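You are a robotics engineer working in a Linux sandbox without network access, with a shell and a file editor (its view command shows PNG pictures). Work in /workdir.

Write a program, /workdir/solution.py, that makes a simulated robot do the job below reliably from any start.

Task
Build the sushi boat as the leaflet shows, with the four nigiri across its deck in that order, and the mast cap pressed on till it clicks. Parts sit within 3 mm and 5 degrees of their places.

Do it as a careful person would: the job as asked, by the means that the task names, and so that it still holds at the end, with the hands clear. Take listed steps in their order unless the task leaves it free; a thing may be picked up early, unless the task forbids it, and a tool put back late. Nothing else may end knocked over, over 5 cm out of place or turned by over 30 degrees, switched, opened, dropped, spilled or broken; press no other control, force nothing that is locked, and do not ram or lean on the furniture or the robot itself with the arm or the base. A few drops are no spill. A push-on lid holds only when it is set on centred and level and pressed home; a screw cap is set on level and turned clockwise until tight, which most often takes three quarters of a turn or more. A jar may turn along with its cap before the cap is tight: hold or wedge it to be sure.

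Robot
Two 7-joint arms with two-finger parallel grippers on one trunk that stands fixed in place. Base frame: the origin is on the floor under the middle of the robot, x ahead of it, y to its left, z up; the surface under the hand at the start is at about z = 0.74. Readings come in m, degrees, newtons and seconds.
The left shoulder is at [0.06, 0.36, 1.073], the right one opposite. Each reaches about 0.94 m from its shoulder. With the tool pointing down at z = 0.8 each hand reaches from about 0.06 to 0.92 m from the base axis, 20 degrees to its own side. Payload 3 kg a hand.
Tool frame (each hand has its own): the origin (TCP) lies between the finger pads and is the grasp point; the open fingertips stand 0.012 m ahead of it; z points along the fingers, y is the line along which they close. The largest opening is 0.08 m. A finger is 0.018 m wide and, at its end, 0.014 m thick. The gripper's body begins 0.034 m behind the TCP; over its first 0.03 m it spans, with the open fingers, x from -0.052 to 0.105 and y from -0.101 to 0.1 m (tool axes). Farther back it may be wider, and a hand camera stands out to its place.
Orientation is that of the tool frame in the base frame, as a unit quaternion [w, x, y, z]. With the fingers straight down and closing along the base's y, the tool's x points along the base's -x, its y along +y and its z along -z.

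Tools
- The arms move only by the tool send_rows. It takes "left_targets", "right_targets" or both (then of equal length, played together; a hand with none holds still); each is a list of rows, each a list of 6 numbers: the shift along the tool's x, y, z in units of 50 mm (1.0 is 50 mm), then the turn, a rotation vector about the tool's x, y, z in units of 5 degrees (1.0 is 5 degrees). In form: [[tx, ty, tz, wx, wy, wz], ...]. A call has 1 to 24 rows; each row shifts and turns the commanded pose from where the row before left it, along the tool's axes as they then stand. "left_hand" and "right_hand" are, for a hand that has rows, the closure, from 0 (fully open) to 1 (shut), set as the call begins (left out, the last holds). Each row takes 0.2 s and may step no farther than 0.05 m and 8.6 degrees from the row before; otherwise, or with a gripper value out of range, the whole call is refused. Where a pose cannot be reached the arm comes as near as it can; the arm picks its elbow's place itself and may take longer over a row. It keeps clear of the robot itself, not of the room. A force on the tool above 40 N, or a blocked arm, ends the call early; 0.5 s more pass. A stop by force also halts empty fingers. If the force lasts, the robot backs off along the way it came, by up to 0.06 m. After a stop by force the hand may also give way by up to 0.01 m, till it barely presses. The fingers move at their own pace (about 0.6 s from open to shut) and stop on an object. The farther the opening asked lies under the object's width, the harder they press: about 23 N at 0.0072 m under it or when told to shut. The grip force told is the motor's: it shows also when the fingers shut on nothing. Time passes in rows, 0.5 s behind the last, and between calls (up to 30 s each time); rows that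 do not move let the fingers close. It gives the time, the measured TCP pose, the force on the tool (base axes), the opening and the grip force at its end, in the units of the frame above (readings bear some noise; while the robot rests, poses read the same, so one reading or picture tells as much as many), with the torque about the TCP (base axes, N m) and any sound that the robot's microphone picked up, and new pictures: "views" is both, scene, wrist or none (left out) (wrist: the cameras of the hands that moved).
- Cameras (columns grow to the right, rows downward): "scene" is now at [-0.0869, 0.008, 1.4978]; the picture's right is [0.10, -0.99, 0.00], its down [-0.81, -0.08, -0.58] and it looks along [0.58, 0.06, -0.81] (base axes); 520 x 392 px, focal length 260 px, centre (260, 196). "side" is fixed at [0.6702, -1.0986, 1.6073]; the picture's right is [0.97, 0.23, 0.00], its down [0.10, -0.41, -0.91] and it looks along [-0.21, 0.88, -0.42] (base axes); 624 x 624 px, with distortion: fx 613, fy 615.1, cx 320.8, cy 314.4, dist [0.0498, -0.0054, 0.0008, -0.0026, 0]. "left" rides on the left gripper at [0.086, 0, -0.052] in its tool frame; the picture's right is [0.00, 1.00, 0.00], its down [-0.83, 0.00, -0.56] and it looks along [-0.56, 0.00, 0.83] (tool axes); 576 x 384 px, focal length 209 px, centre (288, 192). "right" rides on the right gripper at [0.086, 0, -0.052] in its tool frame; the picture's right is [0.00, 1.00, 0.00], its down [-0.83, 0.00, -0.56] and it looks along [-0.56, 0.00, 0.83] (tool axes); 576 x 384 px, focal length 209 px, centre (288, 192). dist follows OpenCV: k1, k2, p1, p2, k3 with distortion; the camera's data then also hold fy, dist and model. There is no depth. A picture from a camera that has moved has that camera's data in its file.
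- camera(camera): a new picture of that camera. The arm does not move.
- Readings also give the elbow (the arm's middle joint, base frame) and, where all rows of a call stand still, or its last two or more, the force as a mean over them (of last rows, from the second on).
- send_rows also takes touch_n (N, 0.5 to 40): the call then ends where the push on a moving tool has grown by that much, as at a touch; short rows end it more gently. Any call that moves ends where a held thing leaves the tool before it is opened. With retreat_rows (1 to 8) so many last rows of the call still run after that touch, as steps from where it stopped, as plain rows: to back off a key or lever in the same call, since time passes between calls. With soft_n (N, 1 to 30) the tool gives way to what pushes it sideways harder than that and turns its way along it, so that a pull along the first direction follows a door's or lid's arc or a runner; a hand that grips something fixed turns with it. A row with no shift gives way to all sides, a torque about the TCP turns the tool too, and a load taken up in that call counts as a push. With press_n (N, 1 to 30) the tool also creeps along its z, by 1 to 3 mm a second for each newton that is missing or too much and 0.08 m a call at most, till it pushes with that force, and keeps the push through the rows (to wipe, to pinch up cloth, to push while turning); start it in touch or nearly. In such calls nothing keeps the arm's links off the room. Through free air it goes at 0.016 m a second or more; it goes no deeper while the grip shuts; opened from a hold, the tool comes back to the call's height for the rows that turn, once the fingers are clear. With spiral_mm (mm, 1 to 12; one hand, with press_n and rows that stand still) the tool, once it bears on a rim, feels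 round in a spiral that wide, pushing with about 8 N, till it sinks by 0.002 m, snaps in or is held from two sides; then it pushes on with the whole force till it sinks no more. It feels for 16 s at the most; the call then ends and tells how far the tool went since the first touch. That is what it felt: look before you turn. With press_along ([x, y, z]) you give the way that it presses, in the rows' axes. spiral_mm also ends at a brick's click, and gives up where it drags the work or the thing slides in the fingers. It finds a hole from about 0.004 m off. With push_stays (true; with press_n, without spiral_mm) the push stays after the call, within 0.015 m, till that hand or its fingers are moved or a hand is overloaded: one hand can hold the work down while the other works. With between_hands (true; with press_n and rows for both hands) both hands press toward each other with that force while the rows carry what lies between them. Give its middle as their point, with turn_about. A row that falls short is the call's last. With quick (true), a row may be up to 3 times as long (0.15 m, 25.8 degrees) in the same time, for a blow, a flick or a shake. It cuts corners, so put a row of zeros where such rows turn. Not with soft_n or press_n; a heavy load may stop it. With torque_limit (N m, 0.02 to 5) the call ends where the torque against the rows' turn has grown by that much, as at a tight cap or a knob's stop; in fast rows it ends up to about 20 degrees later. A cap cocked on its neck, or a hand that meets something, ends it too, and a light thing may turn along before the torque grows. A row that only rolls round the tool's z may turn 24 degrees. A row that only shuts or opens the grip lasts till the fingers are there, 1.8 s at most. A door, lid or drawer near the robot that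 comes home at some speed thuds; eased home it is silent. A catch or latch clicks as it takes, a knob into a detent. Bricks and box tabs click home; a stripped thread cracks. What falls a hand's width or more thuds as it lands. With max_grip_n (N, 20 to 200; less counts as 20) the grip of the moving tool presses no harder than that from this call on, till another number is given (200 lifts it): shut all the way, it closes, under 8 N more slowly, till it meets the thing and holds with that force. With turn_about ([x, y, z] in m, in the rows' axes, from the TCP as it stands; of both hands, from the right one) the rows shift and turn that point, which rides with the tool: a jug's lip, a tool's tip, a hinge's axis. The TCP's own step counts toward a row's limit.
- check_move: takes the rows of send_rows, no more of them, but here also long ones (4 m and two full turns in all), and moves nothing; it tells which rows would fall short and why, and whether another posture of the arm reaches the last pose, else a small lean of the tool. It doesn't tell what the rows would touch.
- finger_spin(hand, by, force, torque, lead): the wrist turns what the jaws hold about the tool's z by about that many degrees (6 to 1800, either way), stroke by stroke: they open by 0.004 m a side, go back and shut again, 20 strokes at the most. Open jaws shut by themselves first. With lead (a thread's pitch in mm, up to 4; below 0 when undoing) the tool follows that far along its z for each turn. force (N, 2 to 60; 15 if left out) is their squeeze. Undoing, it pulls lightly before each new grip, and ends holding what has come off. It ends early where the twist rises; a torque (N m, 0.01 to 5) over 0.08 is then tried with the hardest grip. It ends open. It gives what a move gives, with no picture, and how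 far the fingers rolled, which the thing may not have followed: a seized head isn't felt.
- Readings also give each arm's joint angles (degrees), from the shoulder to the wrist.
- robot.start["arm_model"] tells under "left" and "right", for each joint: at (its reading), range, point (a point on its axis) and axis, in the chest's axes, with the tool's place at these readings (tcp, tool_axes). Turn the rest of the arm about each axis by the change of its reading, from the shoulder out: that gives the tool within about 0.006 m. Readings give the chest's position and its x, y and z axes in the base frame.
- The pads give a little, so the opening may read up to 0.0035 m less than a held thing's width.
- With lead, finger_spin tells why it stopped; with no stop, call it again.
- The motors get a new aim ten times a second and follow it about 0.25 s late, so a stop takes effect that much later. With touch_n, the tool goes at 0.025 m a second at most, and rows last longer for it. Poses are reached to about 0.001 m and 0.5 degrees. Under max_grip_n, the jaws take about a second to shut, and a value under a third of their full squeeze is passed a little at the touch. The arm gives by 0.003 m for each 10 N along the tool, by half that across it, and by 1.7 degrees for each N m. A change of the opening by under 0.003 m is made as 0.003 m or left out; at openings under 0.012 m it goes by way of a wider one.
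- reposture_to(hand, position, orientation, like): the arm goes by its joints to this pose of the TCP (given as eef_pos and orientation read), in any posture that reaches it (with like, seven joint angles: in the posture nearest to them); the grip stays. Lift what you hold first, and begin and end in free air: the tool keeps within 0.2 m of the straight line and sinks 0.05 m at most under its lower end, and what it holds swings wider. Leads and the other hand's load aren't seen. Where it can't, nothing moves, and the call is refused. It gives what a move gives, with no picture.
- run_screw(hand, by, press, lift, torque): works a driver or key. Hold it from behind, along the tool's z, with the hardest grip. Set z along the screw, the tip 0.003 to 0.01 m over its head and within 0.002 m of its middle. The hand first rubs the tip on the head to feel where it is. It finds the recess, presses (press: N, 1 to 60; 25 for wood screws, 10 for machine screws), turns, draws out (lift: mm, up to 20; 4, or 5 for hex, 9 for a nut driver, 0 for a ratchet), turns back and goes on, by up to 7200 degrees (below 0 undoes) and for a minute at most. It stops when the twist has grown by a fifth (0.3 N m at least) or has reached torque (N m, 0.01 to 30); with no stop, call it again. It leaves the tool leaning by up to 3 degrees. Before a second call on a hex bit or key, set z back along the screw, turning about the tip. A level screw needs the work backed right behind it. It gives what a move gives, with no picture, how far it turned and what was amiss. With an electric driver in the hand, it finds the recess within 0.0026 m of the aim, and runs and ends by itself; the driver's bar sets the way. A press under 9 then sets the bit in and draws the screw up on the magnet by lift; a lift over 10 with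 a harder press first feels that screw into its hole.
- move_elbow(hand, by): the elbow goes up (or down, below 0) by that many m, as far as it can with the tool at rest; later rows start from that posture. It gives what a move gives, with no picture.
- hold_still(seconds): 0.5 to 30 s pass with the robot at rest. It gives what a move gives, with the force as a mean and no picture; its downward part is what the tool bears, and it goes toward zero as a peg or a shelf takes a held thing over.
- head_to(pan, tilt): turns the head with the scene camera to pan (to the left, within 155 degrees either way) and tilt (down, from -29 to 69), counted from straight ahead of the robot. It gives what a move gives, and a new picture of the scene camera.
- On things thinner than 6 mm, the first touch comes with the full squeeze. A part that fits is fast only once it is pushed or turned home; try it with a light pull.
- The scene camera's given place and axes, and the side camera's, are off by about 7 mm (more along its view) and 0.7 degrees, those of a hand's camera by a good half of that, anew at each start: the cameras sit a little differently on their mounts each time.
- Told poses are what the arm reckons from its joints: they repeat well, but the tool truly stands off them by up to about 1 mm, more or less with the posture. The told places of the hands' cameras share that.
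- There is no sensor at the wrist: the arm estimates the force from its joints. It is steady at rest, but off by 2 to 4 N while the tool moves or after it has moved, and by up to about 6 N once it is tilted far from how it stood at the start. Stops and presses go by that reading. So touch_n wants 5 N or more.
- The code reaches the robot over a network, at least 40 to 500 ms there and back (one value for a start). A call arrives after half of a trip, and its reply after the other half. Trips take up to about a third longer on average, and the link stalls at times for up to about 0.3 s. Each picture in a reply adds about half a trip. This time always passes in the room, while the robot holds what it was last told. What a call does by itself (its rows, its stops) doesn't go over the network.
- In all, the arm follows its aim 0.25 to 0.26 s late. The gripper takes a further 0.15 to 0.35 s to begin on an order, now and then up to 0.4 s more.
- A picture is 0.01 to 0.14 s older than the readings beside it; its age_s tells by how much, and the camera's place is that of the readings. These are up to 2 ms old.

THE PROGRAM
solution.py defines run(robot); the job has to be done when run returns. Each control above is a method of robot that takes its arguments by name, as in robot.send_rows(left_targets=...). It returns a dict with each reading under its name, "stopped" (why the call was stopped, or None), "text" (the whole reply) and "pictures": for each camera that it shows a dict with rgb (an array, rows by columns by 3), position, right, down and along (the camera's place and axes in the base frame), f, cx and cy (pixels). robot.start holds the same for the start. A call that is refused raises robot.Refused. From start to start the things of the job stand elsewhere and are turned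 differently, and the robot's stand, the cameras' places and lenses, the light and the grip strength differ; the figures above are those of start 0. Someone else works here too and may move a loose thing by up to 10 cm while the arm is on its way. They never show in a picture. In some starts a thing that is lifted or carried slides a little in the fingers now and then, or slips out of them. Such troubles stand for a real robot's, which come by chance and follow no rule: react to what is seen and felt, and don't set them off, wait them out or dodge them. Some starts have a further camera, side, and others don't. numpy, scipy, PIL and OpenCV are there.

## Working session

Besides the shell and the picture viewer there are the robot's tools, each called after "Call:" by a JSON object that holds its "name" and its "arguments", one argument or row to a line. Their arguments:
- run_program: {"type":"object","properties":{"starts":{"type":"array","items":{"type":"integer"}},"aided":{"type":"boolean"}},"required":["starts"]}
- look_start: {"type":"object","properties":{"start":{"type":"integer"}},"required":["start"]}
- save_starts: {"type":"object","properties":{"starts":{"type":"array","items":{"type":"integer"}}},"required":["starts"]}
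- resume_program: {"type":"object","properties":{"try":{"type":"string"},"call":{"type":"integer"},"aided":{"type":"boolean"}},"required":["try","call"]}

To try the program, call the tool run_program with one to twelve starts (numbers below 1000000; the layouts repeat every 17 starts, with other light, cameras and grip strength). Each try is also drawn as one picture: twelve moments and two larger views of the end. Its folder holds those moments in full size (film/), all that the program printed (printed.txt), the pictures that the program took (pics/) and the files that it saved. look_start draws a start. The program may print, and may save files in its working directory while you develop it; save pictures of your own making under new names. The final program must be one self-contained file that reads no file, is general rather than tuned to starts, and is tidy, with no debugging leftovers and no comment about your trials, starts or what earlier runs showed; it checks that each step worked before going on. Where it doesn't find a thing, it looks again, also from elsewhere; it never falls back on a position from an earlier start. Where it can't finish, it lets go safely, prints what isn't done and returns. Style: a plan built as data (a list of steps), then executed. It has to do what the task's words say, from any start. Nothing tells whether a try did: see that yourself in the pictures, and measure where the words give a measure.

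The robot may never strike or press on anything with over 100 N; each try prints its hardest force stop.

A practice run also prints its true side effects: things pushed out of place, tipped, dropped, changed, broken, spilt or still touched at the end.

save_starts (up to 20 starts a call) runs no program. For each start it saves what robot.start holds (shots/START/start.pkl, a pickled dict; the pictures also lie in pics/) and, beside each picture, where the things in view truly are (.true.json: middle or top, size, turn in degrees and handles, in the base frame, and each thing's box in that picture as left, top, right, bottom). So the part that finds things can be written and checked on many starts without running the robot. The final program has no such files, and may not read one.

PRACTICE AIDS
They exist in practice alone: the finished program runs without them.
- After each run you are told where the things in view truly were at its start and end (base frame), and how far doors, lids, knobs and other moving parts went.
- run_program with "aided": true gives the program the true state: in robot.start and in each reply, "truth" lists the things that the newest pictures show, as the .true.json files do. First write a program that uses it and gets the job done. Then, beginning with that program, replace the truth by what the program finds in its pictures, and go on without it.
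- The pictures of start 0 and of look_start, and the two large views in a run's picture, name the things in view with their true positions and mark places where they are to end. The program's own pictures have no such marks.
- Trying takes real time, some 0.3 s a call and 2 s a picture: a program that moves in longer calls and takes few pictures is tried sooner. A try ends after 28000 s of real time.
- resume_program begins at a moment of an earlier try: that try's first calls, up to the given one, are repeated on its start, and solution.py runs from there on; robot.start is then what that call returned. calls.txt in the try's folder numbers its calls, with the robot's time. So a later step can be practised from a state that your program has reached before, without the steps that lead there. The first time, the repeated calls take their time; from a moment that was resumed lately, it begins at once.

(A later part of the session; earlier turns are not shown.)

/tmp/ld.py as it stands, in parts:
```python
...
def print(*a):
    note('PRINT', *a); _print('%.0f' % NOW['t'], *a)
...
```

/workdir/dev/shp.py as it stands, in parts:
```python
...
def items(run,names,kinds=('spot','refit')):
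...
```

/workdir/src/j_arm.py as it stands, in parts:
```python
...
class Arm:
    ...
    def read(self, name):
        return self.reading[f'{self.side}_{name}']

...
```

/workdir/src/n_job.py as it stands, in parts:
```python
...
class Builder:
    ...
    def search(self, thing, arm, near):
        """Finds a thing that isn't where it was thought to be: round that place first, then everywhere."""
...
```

```bash
cd /workdir && cat dev/log.py dev/mend.py dev/build.sh dev/rv.py dev/q35.py dev/sum.sh; cat src/k_kit.py src/f_view.py
```

```text
# ---- development logging (not part of the final program)
import pickle, time, traceback
DBG = []
LOG = []
REC = []
SEEN = {}
NOW = {'truth': None, 't': 0}
def note(*a):
    LOG.append('%6.1f ' % NOW['t'] + ' '.join(str(x) for x in a))
def vec(v):
    return '[' + ' '.join('%.1f' % x for x in v) + ']'
TN = {'hull': 'boat hull', 'deck': 'bamboo deck', 'cabin': 'boat cabin', 'roof': 'cabin roof', 'railing': 'boat railing', 'other railing': 'boat railing',
      'mast': 'boat mast', 'sail': 'boat sail', 'cap': 'mast cap', 'slate': 'sushi slate', 'leaflet': 'sushi boat leaflet', **{n: n + ' nigiri' for n in NIGIRI}}
def vs_truth(thing, pose):
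    m = apply(pose, thing.shape.middle)
    c = [t for t in NOW['truth'] or [] if t['name'] == TN.get(thing.name)]
    if not c:
        return ''
    t = min(c, key=lambda t: np.linalg.norm(m - t['centre']))
    d = (m - t['centre']) / MM
    if thing.name == 'hull':
        d[2] = (pose[2, 3] - 0.792) / MM
    per = 360 / min(thing.folds, 4)
    return 'err' + vec(d) + ' yaw%.1f tilt%.0f/%s' % ((np.arctan2(pose[1, 0], pose[0, 0]) / DEG - t['yaw'] + per / 2) % per - per / 2, tilt_of(pose), t.get('tilt'))
class Spy:
    def __init__(self, robot):
        self.r = robot; self.start = robot.start; self.Refused = robot.Refused; self.n = 0
    def __getattr__(self, name):
        def call(**k):
            self.n += 1
            try:
                rep = getattr(self.r, name)(**k)
            except self.Refused as e:
                note('REFUSED', name, str(e)[:150]); raise
            NOW['t'] = rep.get('time_s', NOW['t']); NOW['call'] = self.n
            if k.get('views'):
                NOW['truth'] = rep.get('truth')
                busy = [TN.get(a.load.name) for a in NOW['b'].arms if a.load] + [NOW.get('last')]
                NOW['last'] = busy[0]
                for t in NOW['truth'] or []:
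                    was = SEEN.get(t['name'])
                    if was and t['name'] not in busy and t['name'] != 'boat railing' and np.linalg.norm(np.subtract(was, t['centre'])) > 0.0025:
                        note('TRUTH', t['name'], 'moved', vec(np.subtract(t['centre'], was) / MM))
                    SEEN[t['name']] = t['centre']
            if rep.get('stopped') and 'as much as was asked' not in rep['stopped'] or rep.get('heard'):
                side = 'left' if 'left_targets' in k or k.get('hand') == 'left' else 'right'
                note('  stop:', str(rep.get('stopped'))[:60], 'heard', rep.get('heard'), 'F', vec(rep[side + '_contact_force']))
            return rep
        return call
def wrap(cls, name, before=None, after=None):
    f = getattr(cls, name)
    def g(*a, **k):
        if before: before(*a, **k)
        r = f(*a, **k)
        if after: after(r, *a, **k)
        return r
    setattr(cls, name, g)
VIEWS = []
def _pic(v, arm, *a):
    v.k = len(VIEWS); VIEWS.append(dict(side=arm.side, jpg=cv2.imencode('.png', v.rgb)[1], tool=v.tool, told=camera_pose(arm.reading['pictures'][arm.side]), read=arm.pose, opening=arm.opening, truth=NOW['truth'], t=NOW['t'], call=NOW.get('call')))
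wrap(Arm, 'take_picture', after=_pic)
_track = track
def track(thing, slack, views, scene):
    p = thing.pose; s0 = edge_support(thing, views, scene); s = _track(thing, slack, views, scene); NOW['fit'] = (p, thing.pose, s, s0); return s
def state(b):
    return {n: (t.pose, t.held) for n, t in b.scene.things.items()}
def _refit0(b, thing, slack, views):
    REC.append(dict(kind='refit', name=thing.name, slack=slack, views=[v.k for v in views], state=state(b)))
def delta(thing, p, q):
    return vec(np.r_[(apply(q @ inverse(p), thing.at(p).pivot) - thing.at(p).pivot) / MM, to_vector(q @ inverse(p))[3:] / DEG])
def _refit(r, b, thing, slack, views):
    p, q, s, s0 = NOW['fit']; REC[-1]['result'] = (q, s)
    note(' #%d' % (len(REC) - 1), thing.name, 'held' * thing.held, '%.2f>%.2f' % (s0, s), '' if r else 'REJECTED', delta(thing, p, q), vs_truth(thing, views[-1].tool @ p if thing.held else q))
wrap(Builder, 'refit', _refit0, _refit)
def _load0(b, arm, view):
    NOW['prior'] = arm.load.pose
    REC.append(dict(kind='load', name=arm.load.name, views=[view.k], state=state(b), ref=NOW['ref']))
def _load(r, b, arm, view):
    thing = arm.load; p = NOW['prior']; REC[-1]['result'] = (thing.pose, 0); took = thing.pose is not p
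    note(' #%d' % (len(REC) - 1), thing.name, 'ASKEW gap%.1f' % (arm.opening / MM) * (not r), 'held %.2f' % edge_support(thing.at(p), [view], b.scene.known()), vs_truth(thing, view.tool @ p),
         *(['SLID %.2f' % edge_support(thing, [view], b.scene.known()), delta(thing, p, thing.pose), vs_truth(thing, view.tool @ thing.pose)] if took else []))
wrap(Builder, 'follow_load', _load0, _load)
wrap(Arm, 'squeeze_gently', after=lambda r, a, *x: note('  squeezed', '%.1f/%.1f' % (a.opening / MM, a.read('finger_force'))))
def _spot0(b, thing, views, *a):
    DBG.clear(); NOW['was'] = thing.pose
    REC.append(dict(kind='spot', name=thing.name, args=a, views=[v.k for v in views], state=state(b)))
def _spot(r, b, thing, views, *a):
    d = [x for x in DBG if x[1] is thing.pose]; REC[-1]['result'] = (thing.pose if r else None, 0)
    mv = np.linalg.norm(thing.middle - thing.at(NOW['was']).middle) / MM if r and NOW['was'] is not None else 0
    note(' #%d spot' % (len(REC) - 1), thing.name, len(views), 'views', ('ratio%.2f sup%.2f moved%.0f ' % (d[0][2] / d[0][3], d[0][4], mv) + vs_truth(thing, thing.pose)) if r else 'NOT FOUND')
    if mv > 12: print('moved:', thing.name, round(mv), 'at', NOW['t'])
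wrap(Builder, 'spot', _spot0, _spot)
wrap(Builder, 'approach', lambda b, t, h: note('APPROACH', t.name, h.arm.side, 'cost%.1f' % h.cost, 'w%.0f open%.0f' % (h.grip.width / MM, h.opening / MM), 'lean%.0f' % (180 - tilt_of(h.tool)), vec(h.grip.pose[:3, 3] / MM), 'call', NOW.get('call')))
wrap(Builder, 'grasp', lambda b, t, h, d: (note('GRASP', t.name), NOW.update(ref=len(VIEWS) + 1)), lambda r, b, t, h, d: note('  gap%.1f force%.1f' % (h.arm.opening / MM, h.arm.read('finger_force')), 'in hand', delta(t, inverse(h.grip.pose), t.pose)))
wrap(Builder, 'park', lambda b, a, *x: note('PARK', a.load.name))
wrap(Builder, 'insert', lambda b, a, s: note('INSERT', s.part, 'call', NOW.get('call')))
wrap(Builder, 'search', lambda b, t, *x: note('SEARCH', t.name))
wrap(Builder, 'lower', lambda b, *x: NOW.update(pecks=len(SETTLE)), lambda r, b, a, p, *x: note('  lowered', r, 'pecks', len(SETTLE) - NOW['pecks'], 'at', vec(to_vector(inverse(p) @ a.pose @ a.load.pose) / FIT_UNITS)))
wrap(Builder, 'shows', after=lambda r, b, t, *v: note('  shows', r, 'v%d %.2f col%.3f' % (v[-1].k, edge_support(t, v, b.scene.known()), Search(t, v, b.scene.known(t)).scores(t.pose[None])[0][0] / len(v))))
wrap(Arm, 'move', lambda a, *x, **k: NOW.update(f0=a.read('contact_force')), lambda r, a, g, *x, **k: r or note('  touch', vec((a.pose - g)[:3, 3] / MM), 'F', vec(NOW['f0']), vec(a.read('contact_force'))))
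wrap(Builder, 'line_up', after=lambda r, b, a, s, sp: a.load.hangs and note('  lined up', delta(a.load, inverse(a.taken.grip.pose), a.load.pose), vs_truth(a.load, a.pose @ a.load.pose)))
wrap(Builder, 'recover', lambda b: note('RECOVER'))
def _rel(b, a, o):
    note('RELEASE', a.load.name, 'F', vec(a.read('contact_force')))
wrap(Builder, 'release', _rel)
wrap(Builder, 'in_place', after=lambda r, b, s, *x: note('IN PLACE' if r else 'NOT IN PLACE', s.part))
wrap(Arm, 'press', after=lambda r, a, f: note('press', f, vec(a.pose[:3, 3] / MM), a.sounds))
def _settle0(a, goal):
    NOW['n0'] = NOW.get('call')
wrap(Arm, 'settle', _settle0, lambda r, a, goal: SETTLE.append((NOW['call'] - NOW['n0'], *to_vector(inverse(goal) @ a.pose) / FIT_UNITS)))
SETTLE = []
_print = print
def print(*a):
    note('PRINT', *a); _print('%.0f' % NOW['t'], *a)
_Builder_init = Builder.__init__
def _init(b, robot):
    _Builder_init(b, robot); NOW['b'] = b
Builder.__init__ = _init
_run = run
def run(robot):
    t0 = time.process_time()
    try:
        _run(Spy(robot))
    except Exception:
        _print(traceback.format_exc()[-1200:])
    finally:
        b = NOW['b']
        open('log.txt', 'w').write('\n'.join(LOG) + '\n')
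        start = {k: v for k, v in robot.start.items() if k != 'pictures'}
        for k in range(0, len(VIEWS), 60):
            pickle.dump(VIEWS[k:k + 60], open('views%02d.pkl' % (k // 60), 'wb'))
        pickle.dump(dict(rec=REC, settle=SETTLE, start=start, cams={a.side: (a.camera.nominal, a.camera.mount) for a in b.arms}, end=state(b)), open('rec.pkl', 'wb'))
        _print('cpu %.0f s, %d pictures' % (time.process_time() - t0, len(VIEWS)))
wrap(Builder, 'hand_over', lambda b, g: note('HAND OVER', g.load.name, g.side, 'call', NOW.get('call')), lambda r, b, g: note('  handed', *[(a.load.name, delta(a.load, inverse(a.taken.grip.pose), a.load.pose), vs_truth(a.load, a.pose @ a.load.pose)) for a in b.arms if a.load]))
wrap(Builder, 'close_on', lambda b, t, h: t.held and note('  offered', vs_truth(t, h.pose)))
wrap(Builder, 'pull_out', lambda b, t: note('PULL OUT', t.name, 'call', NOW.get('call')))
wrap(Builder, 'shed', lambda b, a: note('SHED', a.load.name, 'gap%.1f' % (a.opening / MM)))
wrap(Builder, 'undone', lambda b, s: note('INSPECT call', NOW.get('call')), lambda r, b, s: note('UNDONE', [x.part for x in r]))


# ---- practice of rare paths (development only)
_inspect, _insert, _build_in = Builder.inspect, Builder.insert, Builder.build_in
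PRACTICE = {}
def _pick(b):
    if not PRACTICE:
        g = np.random.default_rng(int(abs(b.scene['hull'].pose[0, 3]) * 1e6))
        PRACTICE.update(mend=str(g.choice(['tuna', 'omelette', 'prawn', 'mackerel', 'mackerel', 'roof', 'railing'])), sail=g.random() < 0.4, hull=g.random() < 0.4)
        print('practice', PRACTICE)
    return PRACTICE
def _insp(b, step):
    name = _pick(b).pop('mend', None) if step is PLAN[-1] else None
    if name:
        st = next(s for s in PLAN if s.part == name); t = b.scene[name]; goal = t.pose
        b.scene.built = [p for p in b.scene.built if p is not t]
        real = b.in_place; b.in_place = lambda *a: False
        try:
            b.persist(lambda: b.carry(st, direct=False), tries=4)
        except Setback as e:
            print('practice removal failed', e)
        del b.in_place
        note('DEV removed', name); t.pose = goal; b.scene.built.append(t)
    _inspect(b, step)
def _ins(b, arm, step):
    if step.part == 'sail' and _pick(b).pop('sail', None):
        b.park(arm); raise Setback('practice: sail parked')
    _insert(b, arm, step)
Builder.insert = _ins
PLAN[-1].action = _insp
_insp.__name__ = 'inspect'
cd /workdir; cat src/*.py $1 > solution.py
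[ -n "$1" ] && sed -i 's/^        shown = most > 0.06 \* len/        DBG.append((trial.name, trial.pose, total, most, support))\n&/' solution.py
python -c "import ast;ast.parse(open('solution.py').read())"; wc -l solution.py
"""show recorded fits: rv.py RUN rec... ; draws the result on the views"""
exec(open('/workdir/dev/lib.py').read()); DBG=[]
def load_run(n):
    f=glob.glob('/workdir/runs/%03d_start%s/rec.pkl'%(int(str(n).split('_')[0]),(str(n).split('_')+['*'])[1]))[0]; R=pickle.load(open(f,'rb')); cams={}
    if 'views' not in R: R['views']=[v for g in sorted(glob.glob(f[:-7]+'views*.pkl')) for v in pickle.load(open(g,'rb'))]
    for h,(nom,m) in R['cams'].items():
        cams[h]=Camera(Lens(dict(f=208.9,cx=288,cy=192,rgb=np.zeros((384,576,3)))),nom); cams[h].mount=m
    R['view']=lambda k:View(cams[R['views'][k]['side']],cv2.imdecode(R['views'][k]['jpg'],1),R['views'][k]['tool'],R['views'][k]['opening'])
    return R
K=make_things()
def restore(R,i):
    r=R['rec'][i]; S=Scene(); S.things=K
    for n,(p,h) in r['state'].items(): S[n].pose,S[n].held=p,h
    return r,S,[R['view'](k) for k in r['views']]
if __name__=='__main__':
    R=load_run(sys.argv[1]); ims=[]
    for a in sys.argv[2:]:
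        if a[0]=='v':
            im=np.ascontiguousarray(R['view'](int(a[1:])).rgb[::-1,::-1,::-1]); ims.append(cv2.resize(im,None,fx=1.35,fy=1.35)); continue
        r,S,V=restore(R,int(a.rstrip('+'))); t=S[r['name']]
        if r['result'][0] is not None: t.pose=r['result'][0]
        for v in (V if a[-1]=='+' else V[-1:]):
            im=draw([v],[t] if t.pose is not None else [],None,1,1.35,S.known()); cv2.putText(im,a+' '+t.name,(30,20),0,.6,(0,255,255),2); ims.append(im)
    while len(ims)%2: ims.append(ims[0]*0)
    cv2.imwrite('/workdir/v/d.png',np.vstack([np.hstack(ims[i:i+2]) for i in range(0,len(ims),2)]))
import re,glob,collections
names=['other railing','railing','deck','cabin','roof','tuna','omelette','prawn','mackerel','mast','sail','cap','hull']
low=[];G=collections.defaultdict(lambda:[0,0]); sp=collections.defaultdict(list)
for f in sorted(glob.glob('runs/03[4-9]*/log.txt')+glob.glob('runs/04*/log.txt')):
    L=open(f).read().split('\n'); cur=None; grip=None
    for i,l in enumerate(L):
        m=re.search(r'shows (\w+) v\d+ ([\d.]+) col([-\d.]+)',l)
        if m and m[1]=='True' and float(m[3])<0.02: low.append((cur,float(m[2]),float(m[3]),f[5:-8],l[:7]))
        n=next((n for n in names if re.search(r'\b'+n+r'\b',l)),None)
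        if n and 'TRUTH' not in l and n!='hull': cur=n
        m=re.search(r'gap([\d.]+) force([\d.]+) in hand',l)
        if m:
            F=float(m[2]); k='rigid' if F>10 else 'soft<1.6' if F<1.6 else 'soft<2.3' if F<2.3 else 'soft>2.3'; G[k][0]+=1; grip=k
        if 'DEV DROP' in l: grip=None
        if 'SHED' in l and grip: G[grip][1]+=1; print(f[5:-8],grip,l); grip=None
        m=re.search(r'spot (.*) (\d+) views ratio([-\d.]+) sup([\d.]+) moved\d+ err\[(.*?)\]',l)
        if m: sp[m[1].replace('other ','')].append((float(m[4]),max(abs(float(x)) for x in m[5].split())>8))
print(dict(G))
for x in sorted(low): print(x)
import numpy as np
for n,v in sp.items():
    v=np.array(v); t=v[v[:,1]==0,0]; print(n,len(t),np.percentile(t,[0,2,10,50]).round(2) if len(t) else '','false',v[v[:,1]==1,0])
# sum.sh RUN: the noteworthy lines of each log
for d in /workdir/runs/$1_start*; do echo "== $d $(grep -c 'IN PLACE' $d/log.txt) placed, pecks $(grep -o 'pecks [0-9]*' $d/log.txt | cut -d' ' -f2 | tr '\n' ' ')"; egrep "SLID|REJECTED|NOT |shows False|REFUSED|lowered False|TRUTH|thud" $d/log.txt | sed -E 's/ yaw[^ ]* tilt[^ ]*//g' | cut -c1-${2:-130} | head -${3:-14}; done


# ---------------------------------------------------------------- the kit

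NIGIRI = ('tuna', 'omelette', 'prawn', 'mackerel')
RAILINGS = ('railing', 'other railing')
SAIL_ON_STAND = shift(-8 * MM, 45 * MM, 26 * MM)
MAST_IN_STAND = shift(30 * MM, -40 * MM, 4 * MM)
STAND_DEPTH = 24


@dataclass(eq=False)
class Grip:
    """The tool's pose in the frame of a thing, and the thing's width between the fingers."""
    pose: np.ndarray
    width: float
    cost: float = 0
    final: bool = True  # good for building the thing in, not just for moving it


def grips(point, width, leans=(0,), roll=0, yaw=0, short=0, twist=0, cost=0, final=True):
    """Grips on a point (mm): from above but for a roll and a lean to either side, and stopping short by some mm."""
    above = shift(*np.multiply(point, MM)) @ turn('x', roll) @ turn('z', yaw)
    return [Grip(above @ turn('y', lean) @ POINT_DOWN @ turn('z', twist) @ shift(z=-short * MM), width * MM, cost, final)
            for lean in sorted({*leans, *np.negative(leans)})]


def railing_grips():
    places = ((0, 22, 0), (0, 28, 1), (-35, 24, 2), (35, 24, 2), (-72, 30, 2), (72, 30, 2))
    choices = [grip for x, z, cost in places for grip in grips((x, 0, z), 12, (0, 15, 30), cost=cost, final=abs(x) < 50)]
    for x, yaw in itertools.product((-70, -35, 35, 70), (0, 180)):
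        choices += grips((x, 0, 12.5), 25, roll=90, yaw=yaw, short=7.5, cost=abs(x) / 35, final=False)
    for x in (-70, -35, 35, 70):
        choices += grips((x, 0, 2), 12, [165], cost=abs(x) / 35, final=False)
    return choices


def cabin_grips():
    return (grips((0, 0, 27), 44, (0, 15, 30)) + grips((0, 0, 25), 44, (38, 52, 60), short=7, cost=3)
            + grips((0, 0, 21), 44, (75, 90, 128, 142, 160, 180), short=7, cost=3, final=False))


def roof_grips():
    return (grips((0, 0, 13.3), 54) + grips((0, 0, 15), 54, [15], cost=4)
            + grips((-14, 0, 13.3), 54, cost=2) + grips((14, 0, 13.3), 54, cost=2)
            + grips((0, 0, 5), 54, (130, 150, 180), cost=2, final=False))


def sail_grips():
    """Lying flat, the sail is too wide for the fingers except at the tips of its spars."""
    choices = grips((0, 0, 83), 14, (0, 15))
    for x, z, yaw in itertools.product((-52.8, -52, 52, 52.8), (4.15, 81.85), (0, 180)):
        choices += grips((x, 0, z), 8.3, roll=90, yaw=yaw, short=6.5, cost=abs(x) - 50, final=False)
    return choices


def nigiri_grips():
    ends = (0, 0, 16.3)
    choices = grips(ends, 60, (0, 10, 20), short=1) + grips(ends, 60, (0, 10, 20, 30), short=5, cost=1.5)
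    choices += grips(ends, 60, (35, 45, 55), short=5, cost=2) + grips(ends, 60, (45, 55, 65, 75, 90), short=8, final=False)
    choices += grips(ends, 60, (125, 135, 145, 165, 180), short=8, cost=2, final=False)
    for y, short in itertools.product((0, -10, 10), (0, 6)):
        choices += grips((0, y, 21), 27, (0, 20, 40), yaw=90, short=short, cost=abs(y) / 4 + short / 6, final=False)
    return choices


def cap_grips():
    middle = (0, 0, 14)
    choices = grips(middle, 18.4, (0, 90), short=5.5) + grips(middle, 18.4, (75, 105), short=6.5, cost=1)
    choices += grips(middle, 18.4, (45, 60), short=7.5, cost=2)
    for twist, z in itertools.product((-60, -30, 0, 30, 60, 90), (9, 14, 19)):
        choices += grips((0, 0, z), 27 if twist else 18.4, (60, 75, 90, 105, 120), short=7, twist=twist,
                         cost=1 + abs(twist) / 30 + abs(z - 14) / 5, final=False)
    return choices


def make_things():
    upright, on_side, on_face, upside_down = np.eye(4), turn('y', 90), turn('x', 90), turn('y', 180)
    things = [
        Thing('hull', hull_shape(), sharpness=0.15),  # till the cameras are calibrated
        Thing('leaflet', leaflet_shape(), sharpness=0.55),
        Thing('slate', slate_shape(), folds=2),
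        Thing('stand', stand_shape()),
        Thing('deck', deck_shape(), folds=2, rests=[upright],
              grips=grips((100.3, 0, 26), 7.8, yaw=90) + grips((100.3, 0, 26), 7.8, yaw=-90)),
        *(Thing(name, railing_shape(), folds=2, rests=[upright], falls=[upside_down, on_face],
                grips=railing_grips()) for name in RAILINGS),
        Thing('cabin', cabin_shape(), folds=4, rests=[upright], falls=[upside_down, turn('y', 153.4), on_side],
              grips=cabin_grips()),
        Thing('roof', roof_shape(), folds=4, rests=[upright], falls=[turn('y', 139)], grips=roof_grips()),
        *(Thing(name, nigiri_shape(name), folds=2, rests=[upright, on_side], falls=[upside_down], soft=True,
                grips=nigiri_grips()) for name in NIGIRI),
        Thing('mast', mast_shape(), folds=4, rests=[turn('y', 88)], hangs=True, sharpness=0.3,
              grips=grips((0, 0, 158), 8, (0, 15)) + grips((0, 0, 110), 8, (60, 75, 90), short=4.5, cost=7)),
        Thing('sail', sail_shape(), folds=2, falls=[upright, on_face], hangs=True, grips=sail_grips()),
        Thing('cap', cap_shape(), folds=72, rests=[turn('y', 85), upright], grips=cap_grips(), sharpness=0.17),
    ]
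    return {thing.name: thing for thing in things}


# ---------------------------------------------------------------- pictures

@dataclass(eq=False)
class Thing:
    """Its pose is in the base frame or, while it is held, in the frame of the tool."""
    name: str
    shape: Shape
    pose: np.ndarray = None
    held: bool = False
    folds: int = 1      # it is the same after so many equal turns about z
    rests: tuple = ()   # the ways it can lie, the proper one first; none for a thing that is never tilted
    falls: tuple = ()   # further ways in which it can lie after a fall
    grips: tuple = ()
    soft: bool = False
    hangs: bool = False  # so far below the fingers that the least swing counts
    sharpness: float = 0.33  # the least share of its edges that show in a picture
    misses: Counter = field(default_factory=Counter)  # how often an arm has failed with a grip

    @property
    def middle(self):
        return apply(self.pose, self.shape.middle)

    @property
    def pivot(self):
        return np.zeros(3) if self.held else self.middle

    @property
    def stands(self):
        """Whether it is upright in a hole or on a peg."""
        return self.hangs and tilt_of(self.pose) < 10 and self.pose[2, 3] > TABLE + 2 * MM

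    @property
    def round(self):
        return self.folds > 4

    @cached_property
    def spins(self):
        return np.array([turn('z', 360 * k / self.folds) for k in range(self.folds)])

    def at(self, pose):
        return replace(self, pose=pose)

    def allow_falls(self):
        self.rests, self.falls = [*self.rests[:1], *self.falls, *self.rests[1:]], ()


class Camera:
    """A hand's camera: where it is said to sit on the tool, and where it has been found to sit."""

    def __init__(self, lens, nominal):
        self.lens, self.nominal, self.mount = lens, nominal, nominal

    def viewpoint(self, target, distance, bearing, elevation):
        """The tool's pose that makes the camera look at the target from this direction (degrees)."""
        tool = turn('z', bearing) @ turn('y', elevation - 56) @ POINT_DOWN
        camera = tool @ self.mount
        return shift(*(target - distance * camera[:3, 2] - camera[:3, 3])) @ tool


class View:
    def __init__(self, camera, rgb, tool, opening):
        self.camera, self.lens, self.rgb, self.tool = camera, camera.lens, rgb, tool
        self.image = rgb.astype(np.float32) / 255
        self.hand = Thing('hand', hand_shape(round(opening / MM) - 1, 3, whole=False), shift(z=MM), held=True)

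    @property
    def pose(self):
        return self.tool @ self.camera.mount

    def frame(self, thing):
        """What takes the frame that the thing's pose is given in to the camera's frame."""
        return inverse(self.camera.mount if thing.held else self.pose)

    def unhidden(self, points, others):
        """Which of these points in the camera's frame are in the picture, with nothing before them."""
        seen = self.lens.covers(points)
        for other in [self.hand, *others]:
            back = inverse(self.frame(other) @ other.pose)
            seen[seen] = ~other.shape.hides(apply(back, points[seen]), back[:3, 3])
        return seen

    def edges_of(self, thing, scene):
        """Indices of the thing's edge points that show here."""
        pose, edges = self.frame(thing) @ thing.pose, thing.shape.edges
        index = np.flatnonzero(edges.facing(inverse(pose)[:3, 3]))
        others = [other for other in scene if other.name != thing.name]
        return index[self.unhidden(apply(pose, edges.points[index]), [thing, *others])]

    def outline(self, thing, solid):
        """The pixels that a solid of a thing covers, as a polygon."""
        corners = apply(self.frame(thing) @ thing.pose, solid.corners)
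        ahead, behind = corners[corners[:, 2] > 0.01], corners[corners[:, 2] <= 0.01]
        cuts = [a + (b - a) * (a[2] - 0.01) / (a[2] - b[2]) for a in ahead for b in behind]
        pixels = self.lens.project(np.vstack([ahead, *cuts])) if len(ahead) else [(-9, -9)]
        return cv2.convexHull(np.round(pixels).astype(np.int32))

    def evidence(self, materials, scene):
        """How far each pixel speaks for each material; known things account for the pixels that they cover."""
        codes = self.rgb // 4 @ np.array([64 * 64, 64, 1])
        maps = np.array([odds(material, 'table', codes) for material in materials])
        for layer in [maps[k] for k in np.flatnonzero(materials == 'rice')]:
            glare = cv2.morphologyEx((layer > 0).astype(np.uint8), cv2.MORPH_OPEN, np.ones((37, 37), np.uint8))
            layer[(cv2.dilate(glare, np.ones((37, 37), np.uint8)) > 0) & (layer > 0)] = -0.2
        for printed in [maps[k] for k in np.flatnonzero(materials == 'paper')]:
            printed[:] = cv2.morphologyEx(cv2.blur(printed, (5, 5)), cv2.MORPH_CLOSE, np.ones((35, 35), np.uint8))
        covers = {}
        for thing in [self.hand, *scene]:
            for solid in thing.shape.solids:
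                cover = covers.setdefault(solid.colour, np.zeros(codes.shape, np.uint8))
                cv2.fillConvexPoly(cover, self.outline(thing, solid), 1)
        for colour, cover in covers.items():
            inside = np.nonzero(cv2.dilate(cover, np.ones((3, 3), np.uint8)))
            for material, layer in zip(materials, maps):
                beyond = odds(material, colour, codes[inside]) if colour else 0
                beyond, least = (1.4 * beyond - 0.4, -1) if colour == 'slate' else (2 * beyond - 1, 0)
                layer[inside] = np.maximum(np.minimum(layer[inside], beyond), least)
        maps[:, [0, -1]] = maps[:, :, [0, -1]] = 0
        return maps
```

```bash
cd /workdir && cat > dev/q36.py <<'E'
import re,glob,collections,numpy as np
names=['other railing','railing','deck','cabin','roof','tuna','omelette','prawn','mackerel','mast','sail','cap','hull']
S=collections.defaultdict(list)
for f in sorted(glob.glob('runs/03[4-9]*/log.txt')+glob.glob('runs/04*/log.txt')):
    L=open(f).read().split('\n')
    for i,l in enumerate(L[:-1]):
        m=re.search(r'shows (\w+) v\d+ ([\d.]+) col([-\d.]+)',l)
        n=re.search(r'(NOT IN PLACE|IN PLACE) (.*)',L[i+1])
        if m and n: S[n[2].replace('other ','')].append((float(m[2]),float(m[3]),n[1][0]=='I',f[5:-8],l[:7]))
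for n,v in S.items():
    print(n,len(v),'low colour:',sorted((a,b,c) for a,b,c,*_ in v if b<0.025 and a<0.75))
E
python dev/q36.py; grep -n "sharpness" src/*.py | cut -c1-150
```

```text
deck 50 low colour: []
railing 170 low colour: [(0.42, 0.0, False), (0.52, -0.001, True)]
cabin 42 low colour: [(0.68, 0.004, True), (0.71, 0.008, True), (0.71, 0.013, True), (0.73, 0.007, True), (0.73, 0.007, True), (0.73, 0.008, True), (0.73, 0.014, True), (0.74, 0.01, True)]
roof 81 low colour: []
tuna 85 low colour: []
omelette 80 low colour: []
prawn 79 low colour: []
mackerel 80 low colour: [(0.35, 0.0, False), (0.36, 0.0, False), (0.39, 0.0, False)]
mast 40 low colour: [(0.71, 0.0, True)]
sail 39 low colour: [(0.55, 0.014, True), (0.57, 0.021, True), (0.59, 0.014, True), (0.59, 0.023, True), (0.63, 0.023, True), (0.64, 0.021, True)]
cap 75 low colour: []
src/f_view.py:18:    sharpness: float = 0.33  # the least share of its edges that show in a picture
src/g_fit.py:140:    absent = in_view > 15 and support < 0.3 * thing.sharpness
src/h_find.py:166:        shown = most > 0.06 * len(self.views) ** 0.5 and support > trial.sharpness
src/h_find.py:200:    return support > 0.5 or (support > 0.6 * thing.sharpness and colour > 0.025 * len(views))
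src/k_kit.py:80:        Thing('hull', hull_shape(), sharpness=0.15),  # till the cameras are calibrated
src/k_kit.py:81:        Thing('leaflet', leaflet_shape(), sharpness=0.55),
src/k_kit.py:93:        Thing('mast', mast_shape(), folds=4, rests=[turn('y', 88)], hangs=True, sharpness=0.3,
src/k_kit.py:96:        Thing('cap', cap_shape(), folds=72, rests=[turn('y', 85), upright], grips=cap_grips(), sharpness=0.17),
src/n_job.py:135:        scene['hull'].sharpness = Thing.sharpness
src/n_job.py:151:        shown = track(trial, slack, views, self.scene.known()) > thing.sharpness
```

```bash
cd /workdir && grep -h -B1 -E "shows True v[0-9]+ 0\.(5[0-9]|6[0-4]|[0-4][0-9]) col(-0|0\.00)" runs/03[4-9]*/log.txt runs/04*/log.txt | cut -c1-140
```

```text
 856.4  #85 spot omelette 3 views ratio0.33 sup0.69 moved2 err[-1.2 0.4 0.4] yaw-0.8 tilt0/0
 856.4   shows True v120 0.64 col-0.012
 856.4 GRASP omelette
 867.6   shows True v121 0.57 col-0.046
--
1246.9   shows True v174 0.63 col0.021
1246.9   shows True v174 0.63 col-0.002
1246.9 GRASP sail
1258.1   shows True v175 0.61 col-0.002
--
1208.6   shows True v176 0.62 col0.032
1208.6   shows True v176 0.62 col-0.002
--
1180.1   shows True v173 0.59 col0.026
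1180.1   shows True v173 0.57 col-0.002
1180.1 GRASP sail
1188.2   shows True v174 0.60 col-0.002
--
1207.3   shows True v177 0.60 col0.034
1207.3   shows True v177 0.62 col-0.005
--
1191.3  #124 spot sail 3 views ratio0.20 sup0.55 moved0 err[0.3 1.2 -0.3] yaw-0.3 tilt0/0
1191.3   shows True v171 0.64 col-0.029
--
1300.3  #172 railing  0.43>0.52  [0.1 -0.5 -1.1 0.4 0.1 -0.3] err[123.9 1.1 -0.2] yaw-0.8 tilt1/0
1300.3   shows True v210 0.52 col-0.001
```

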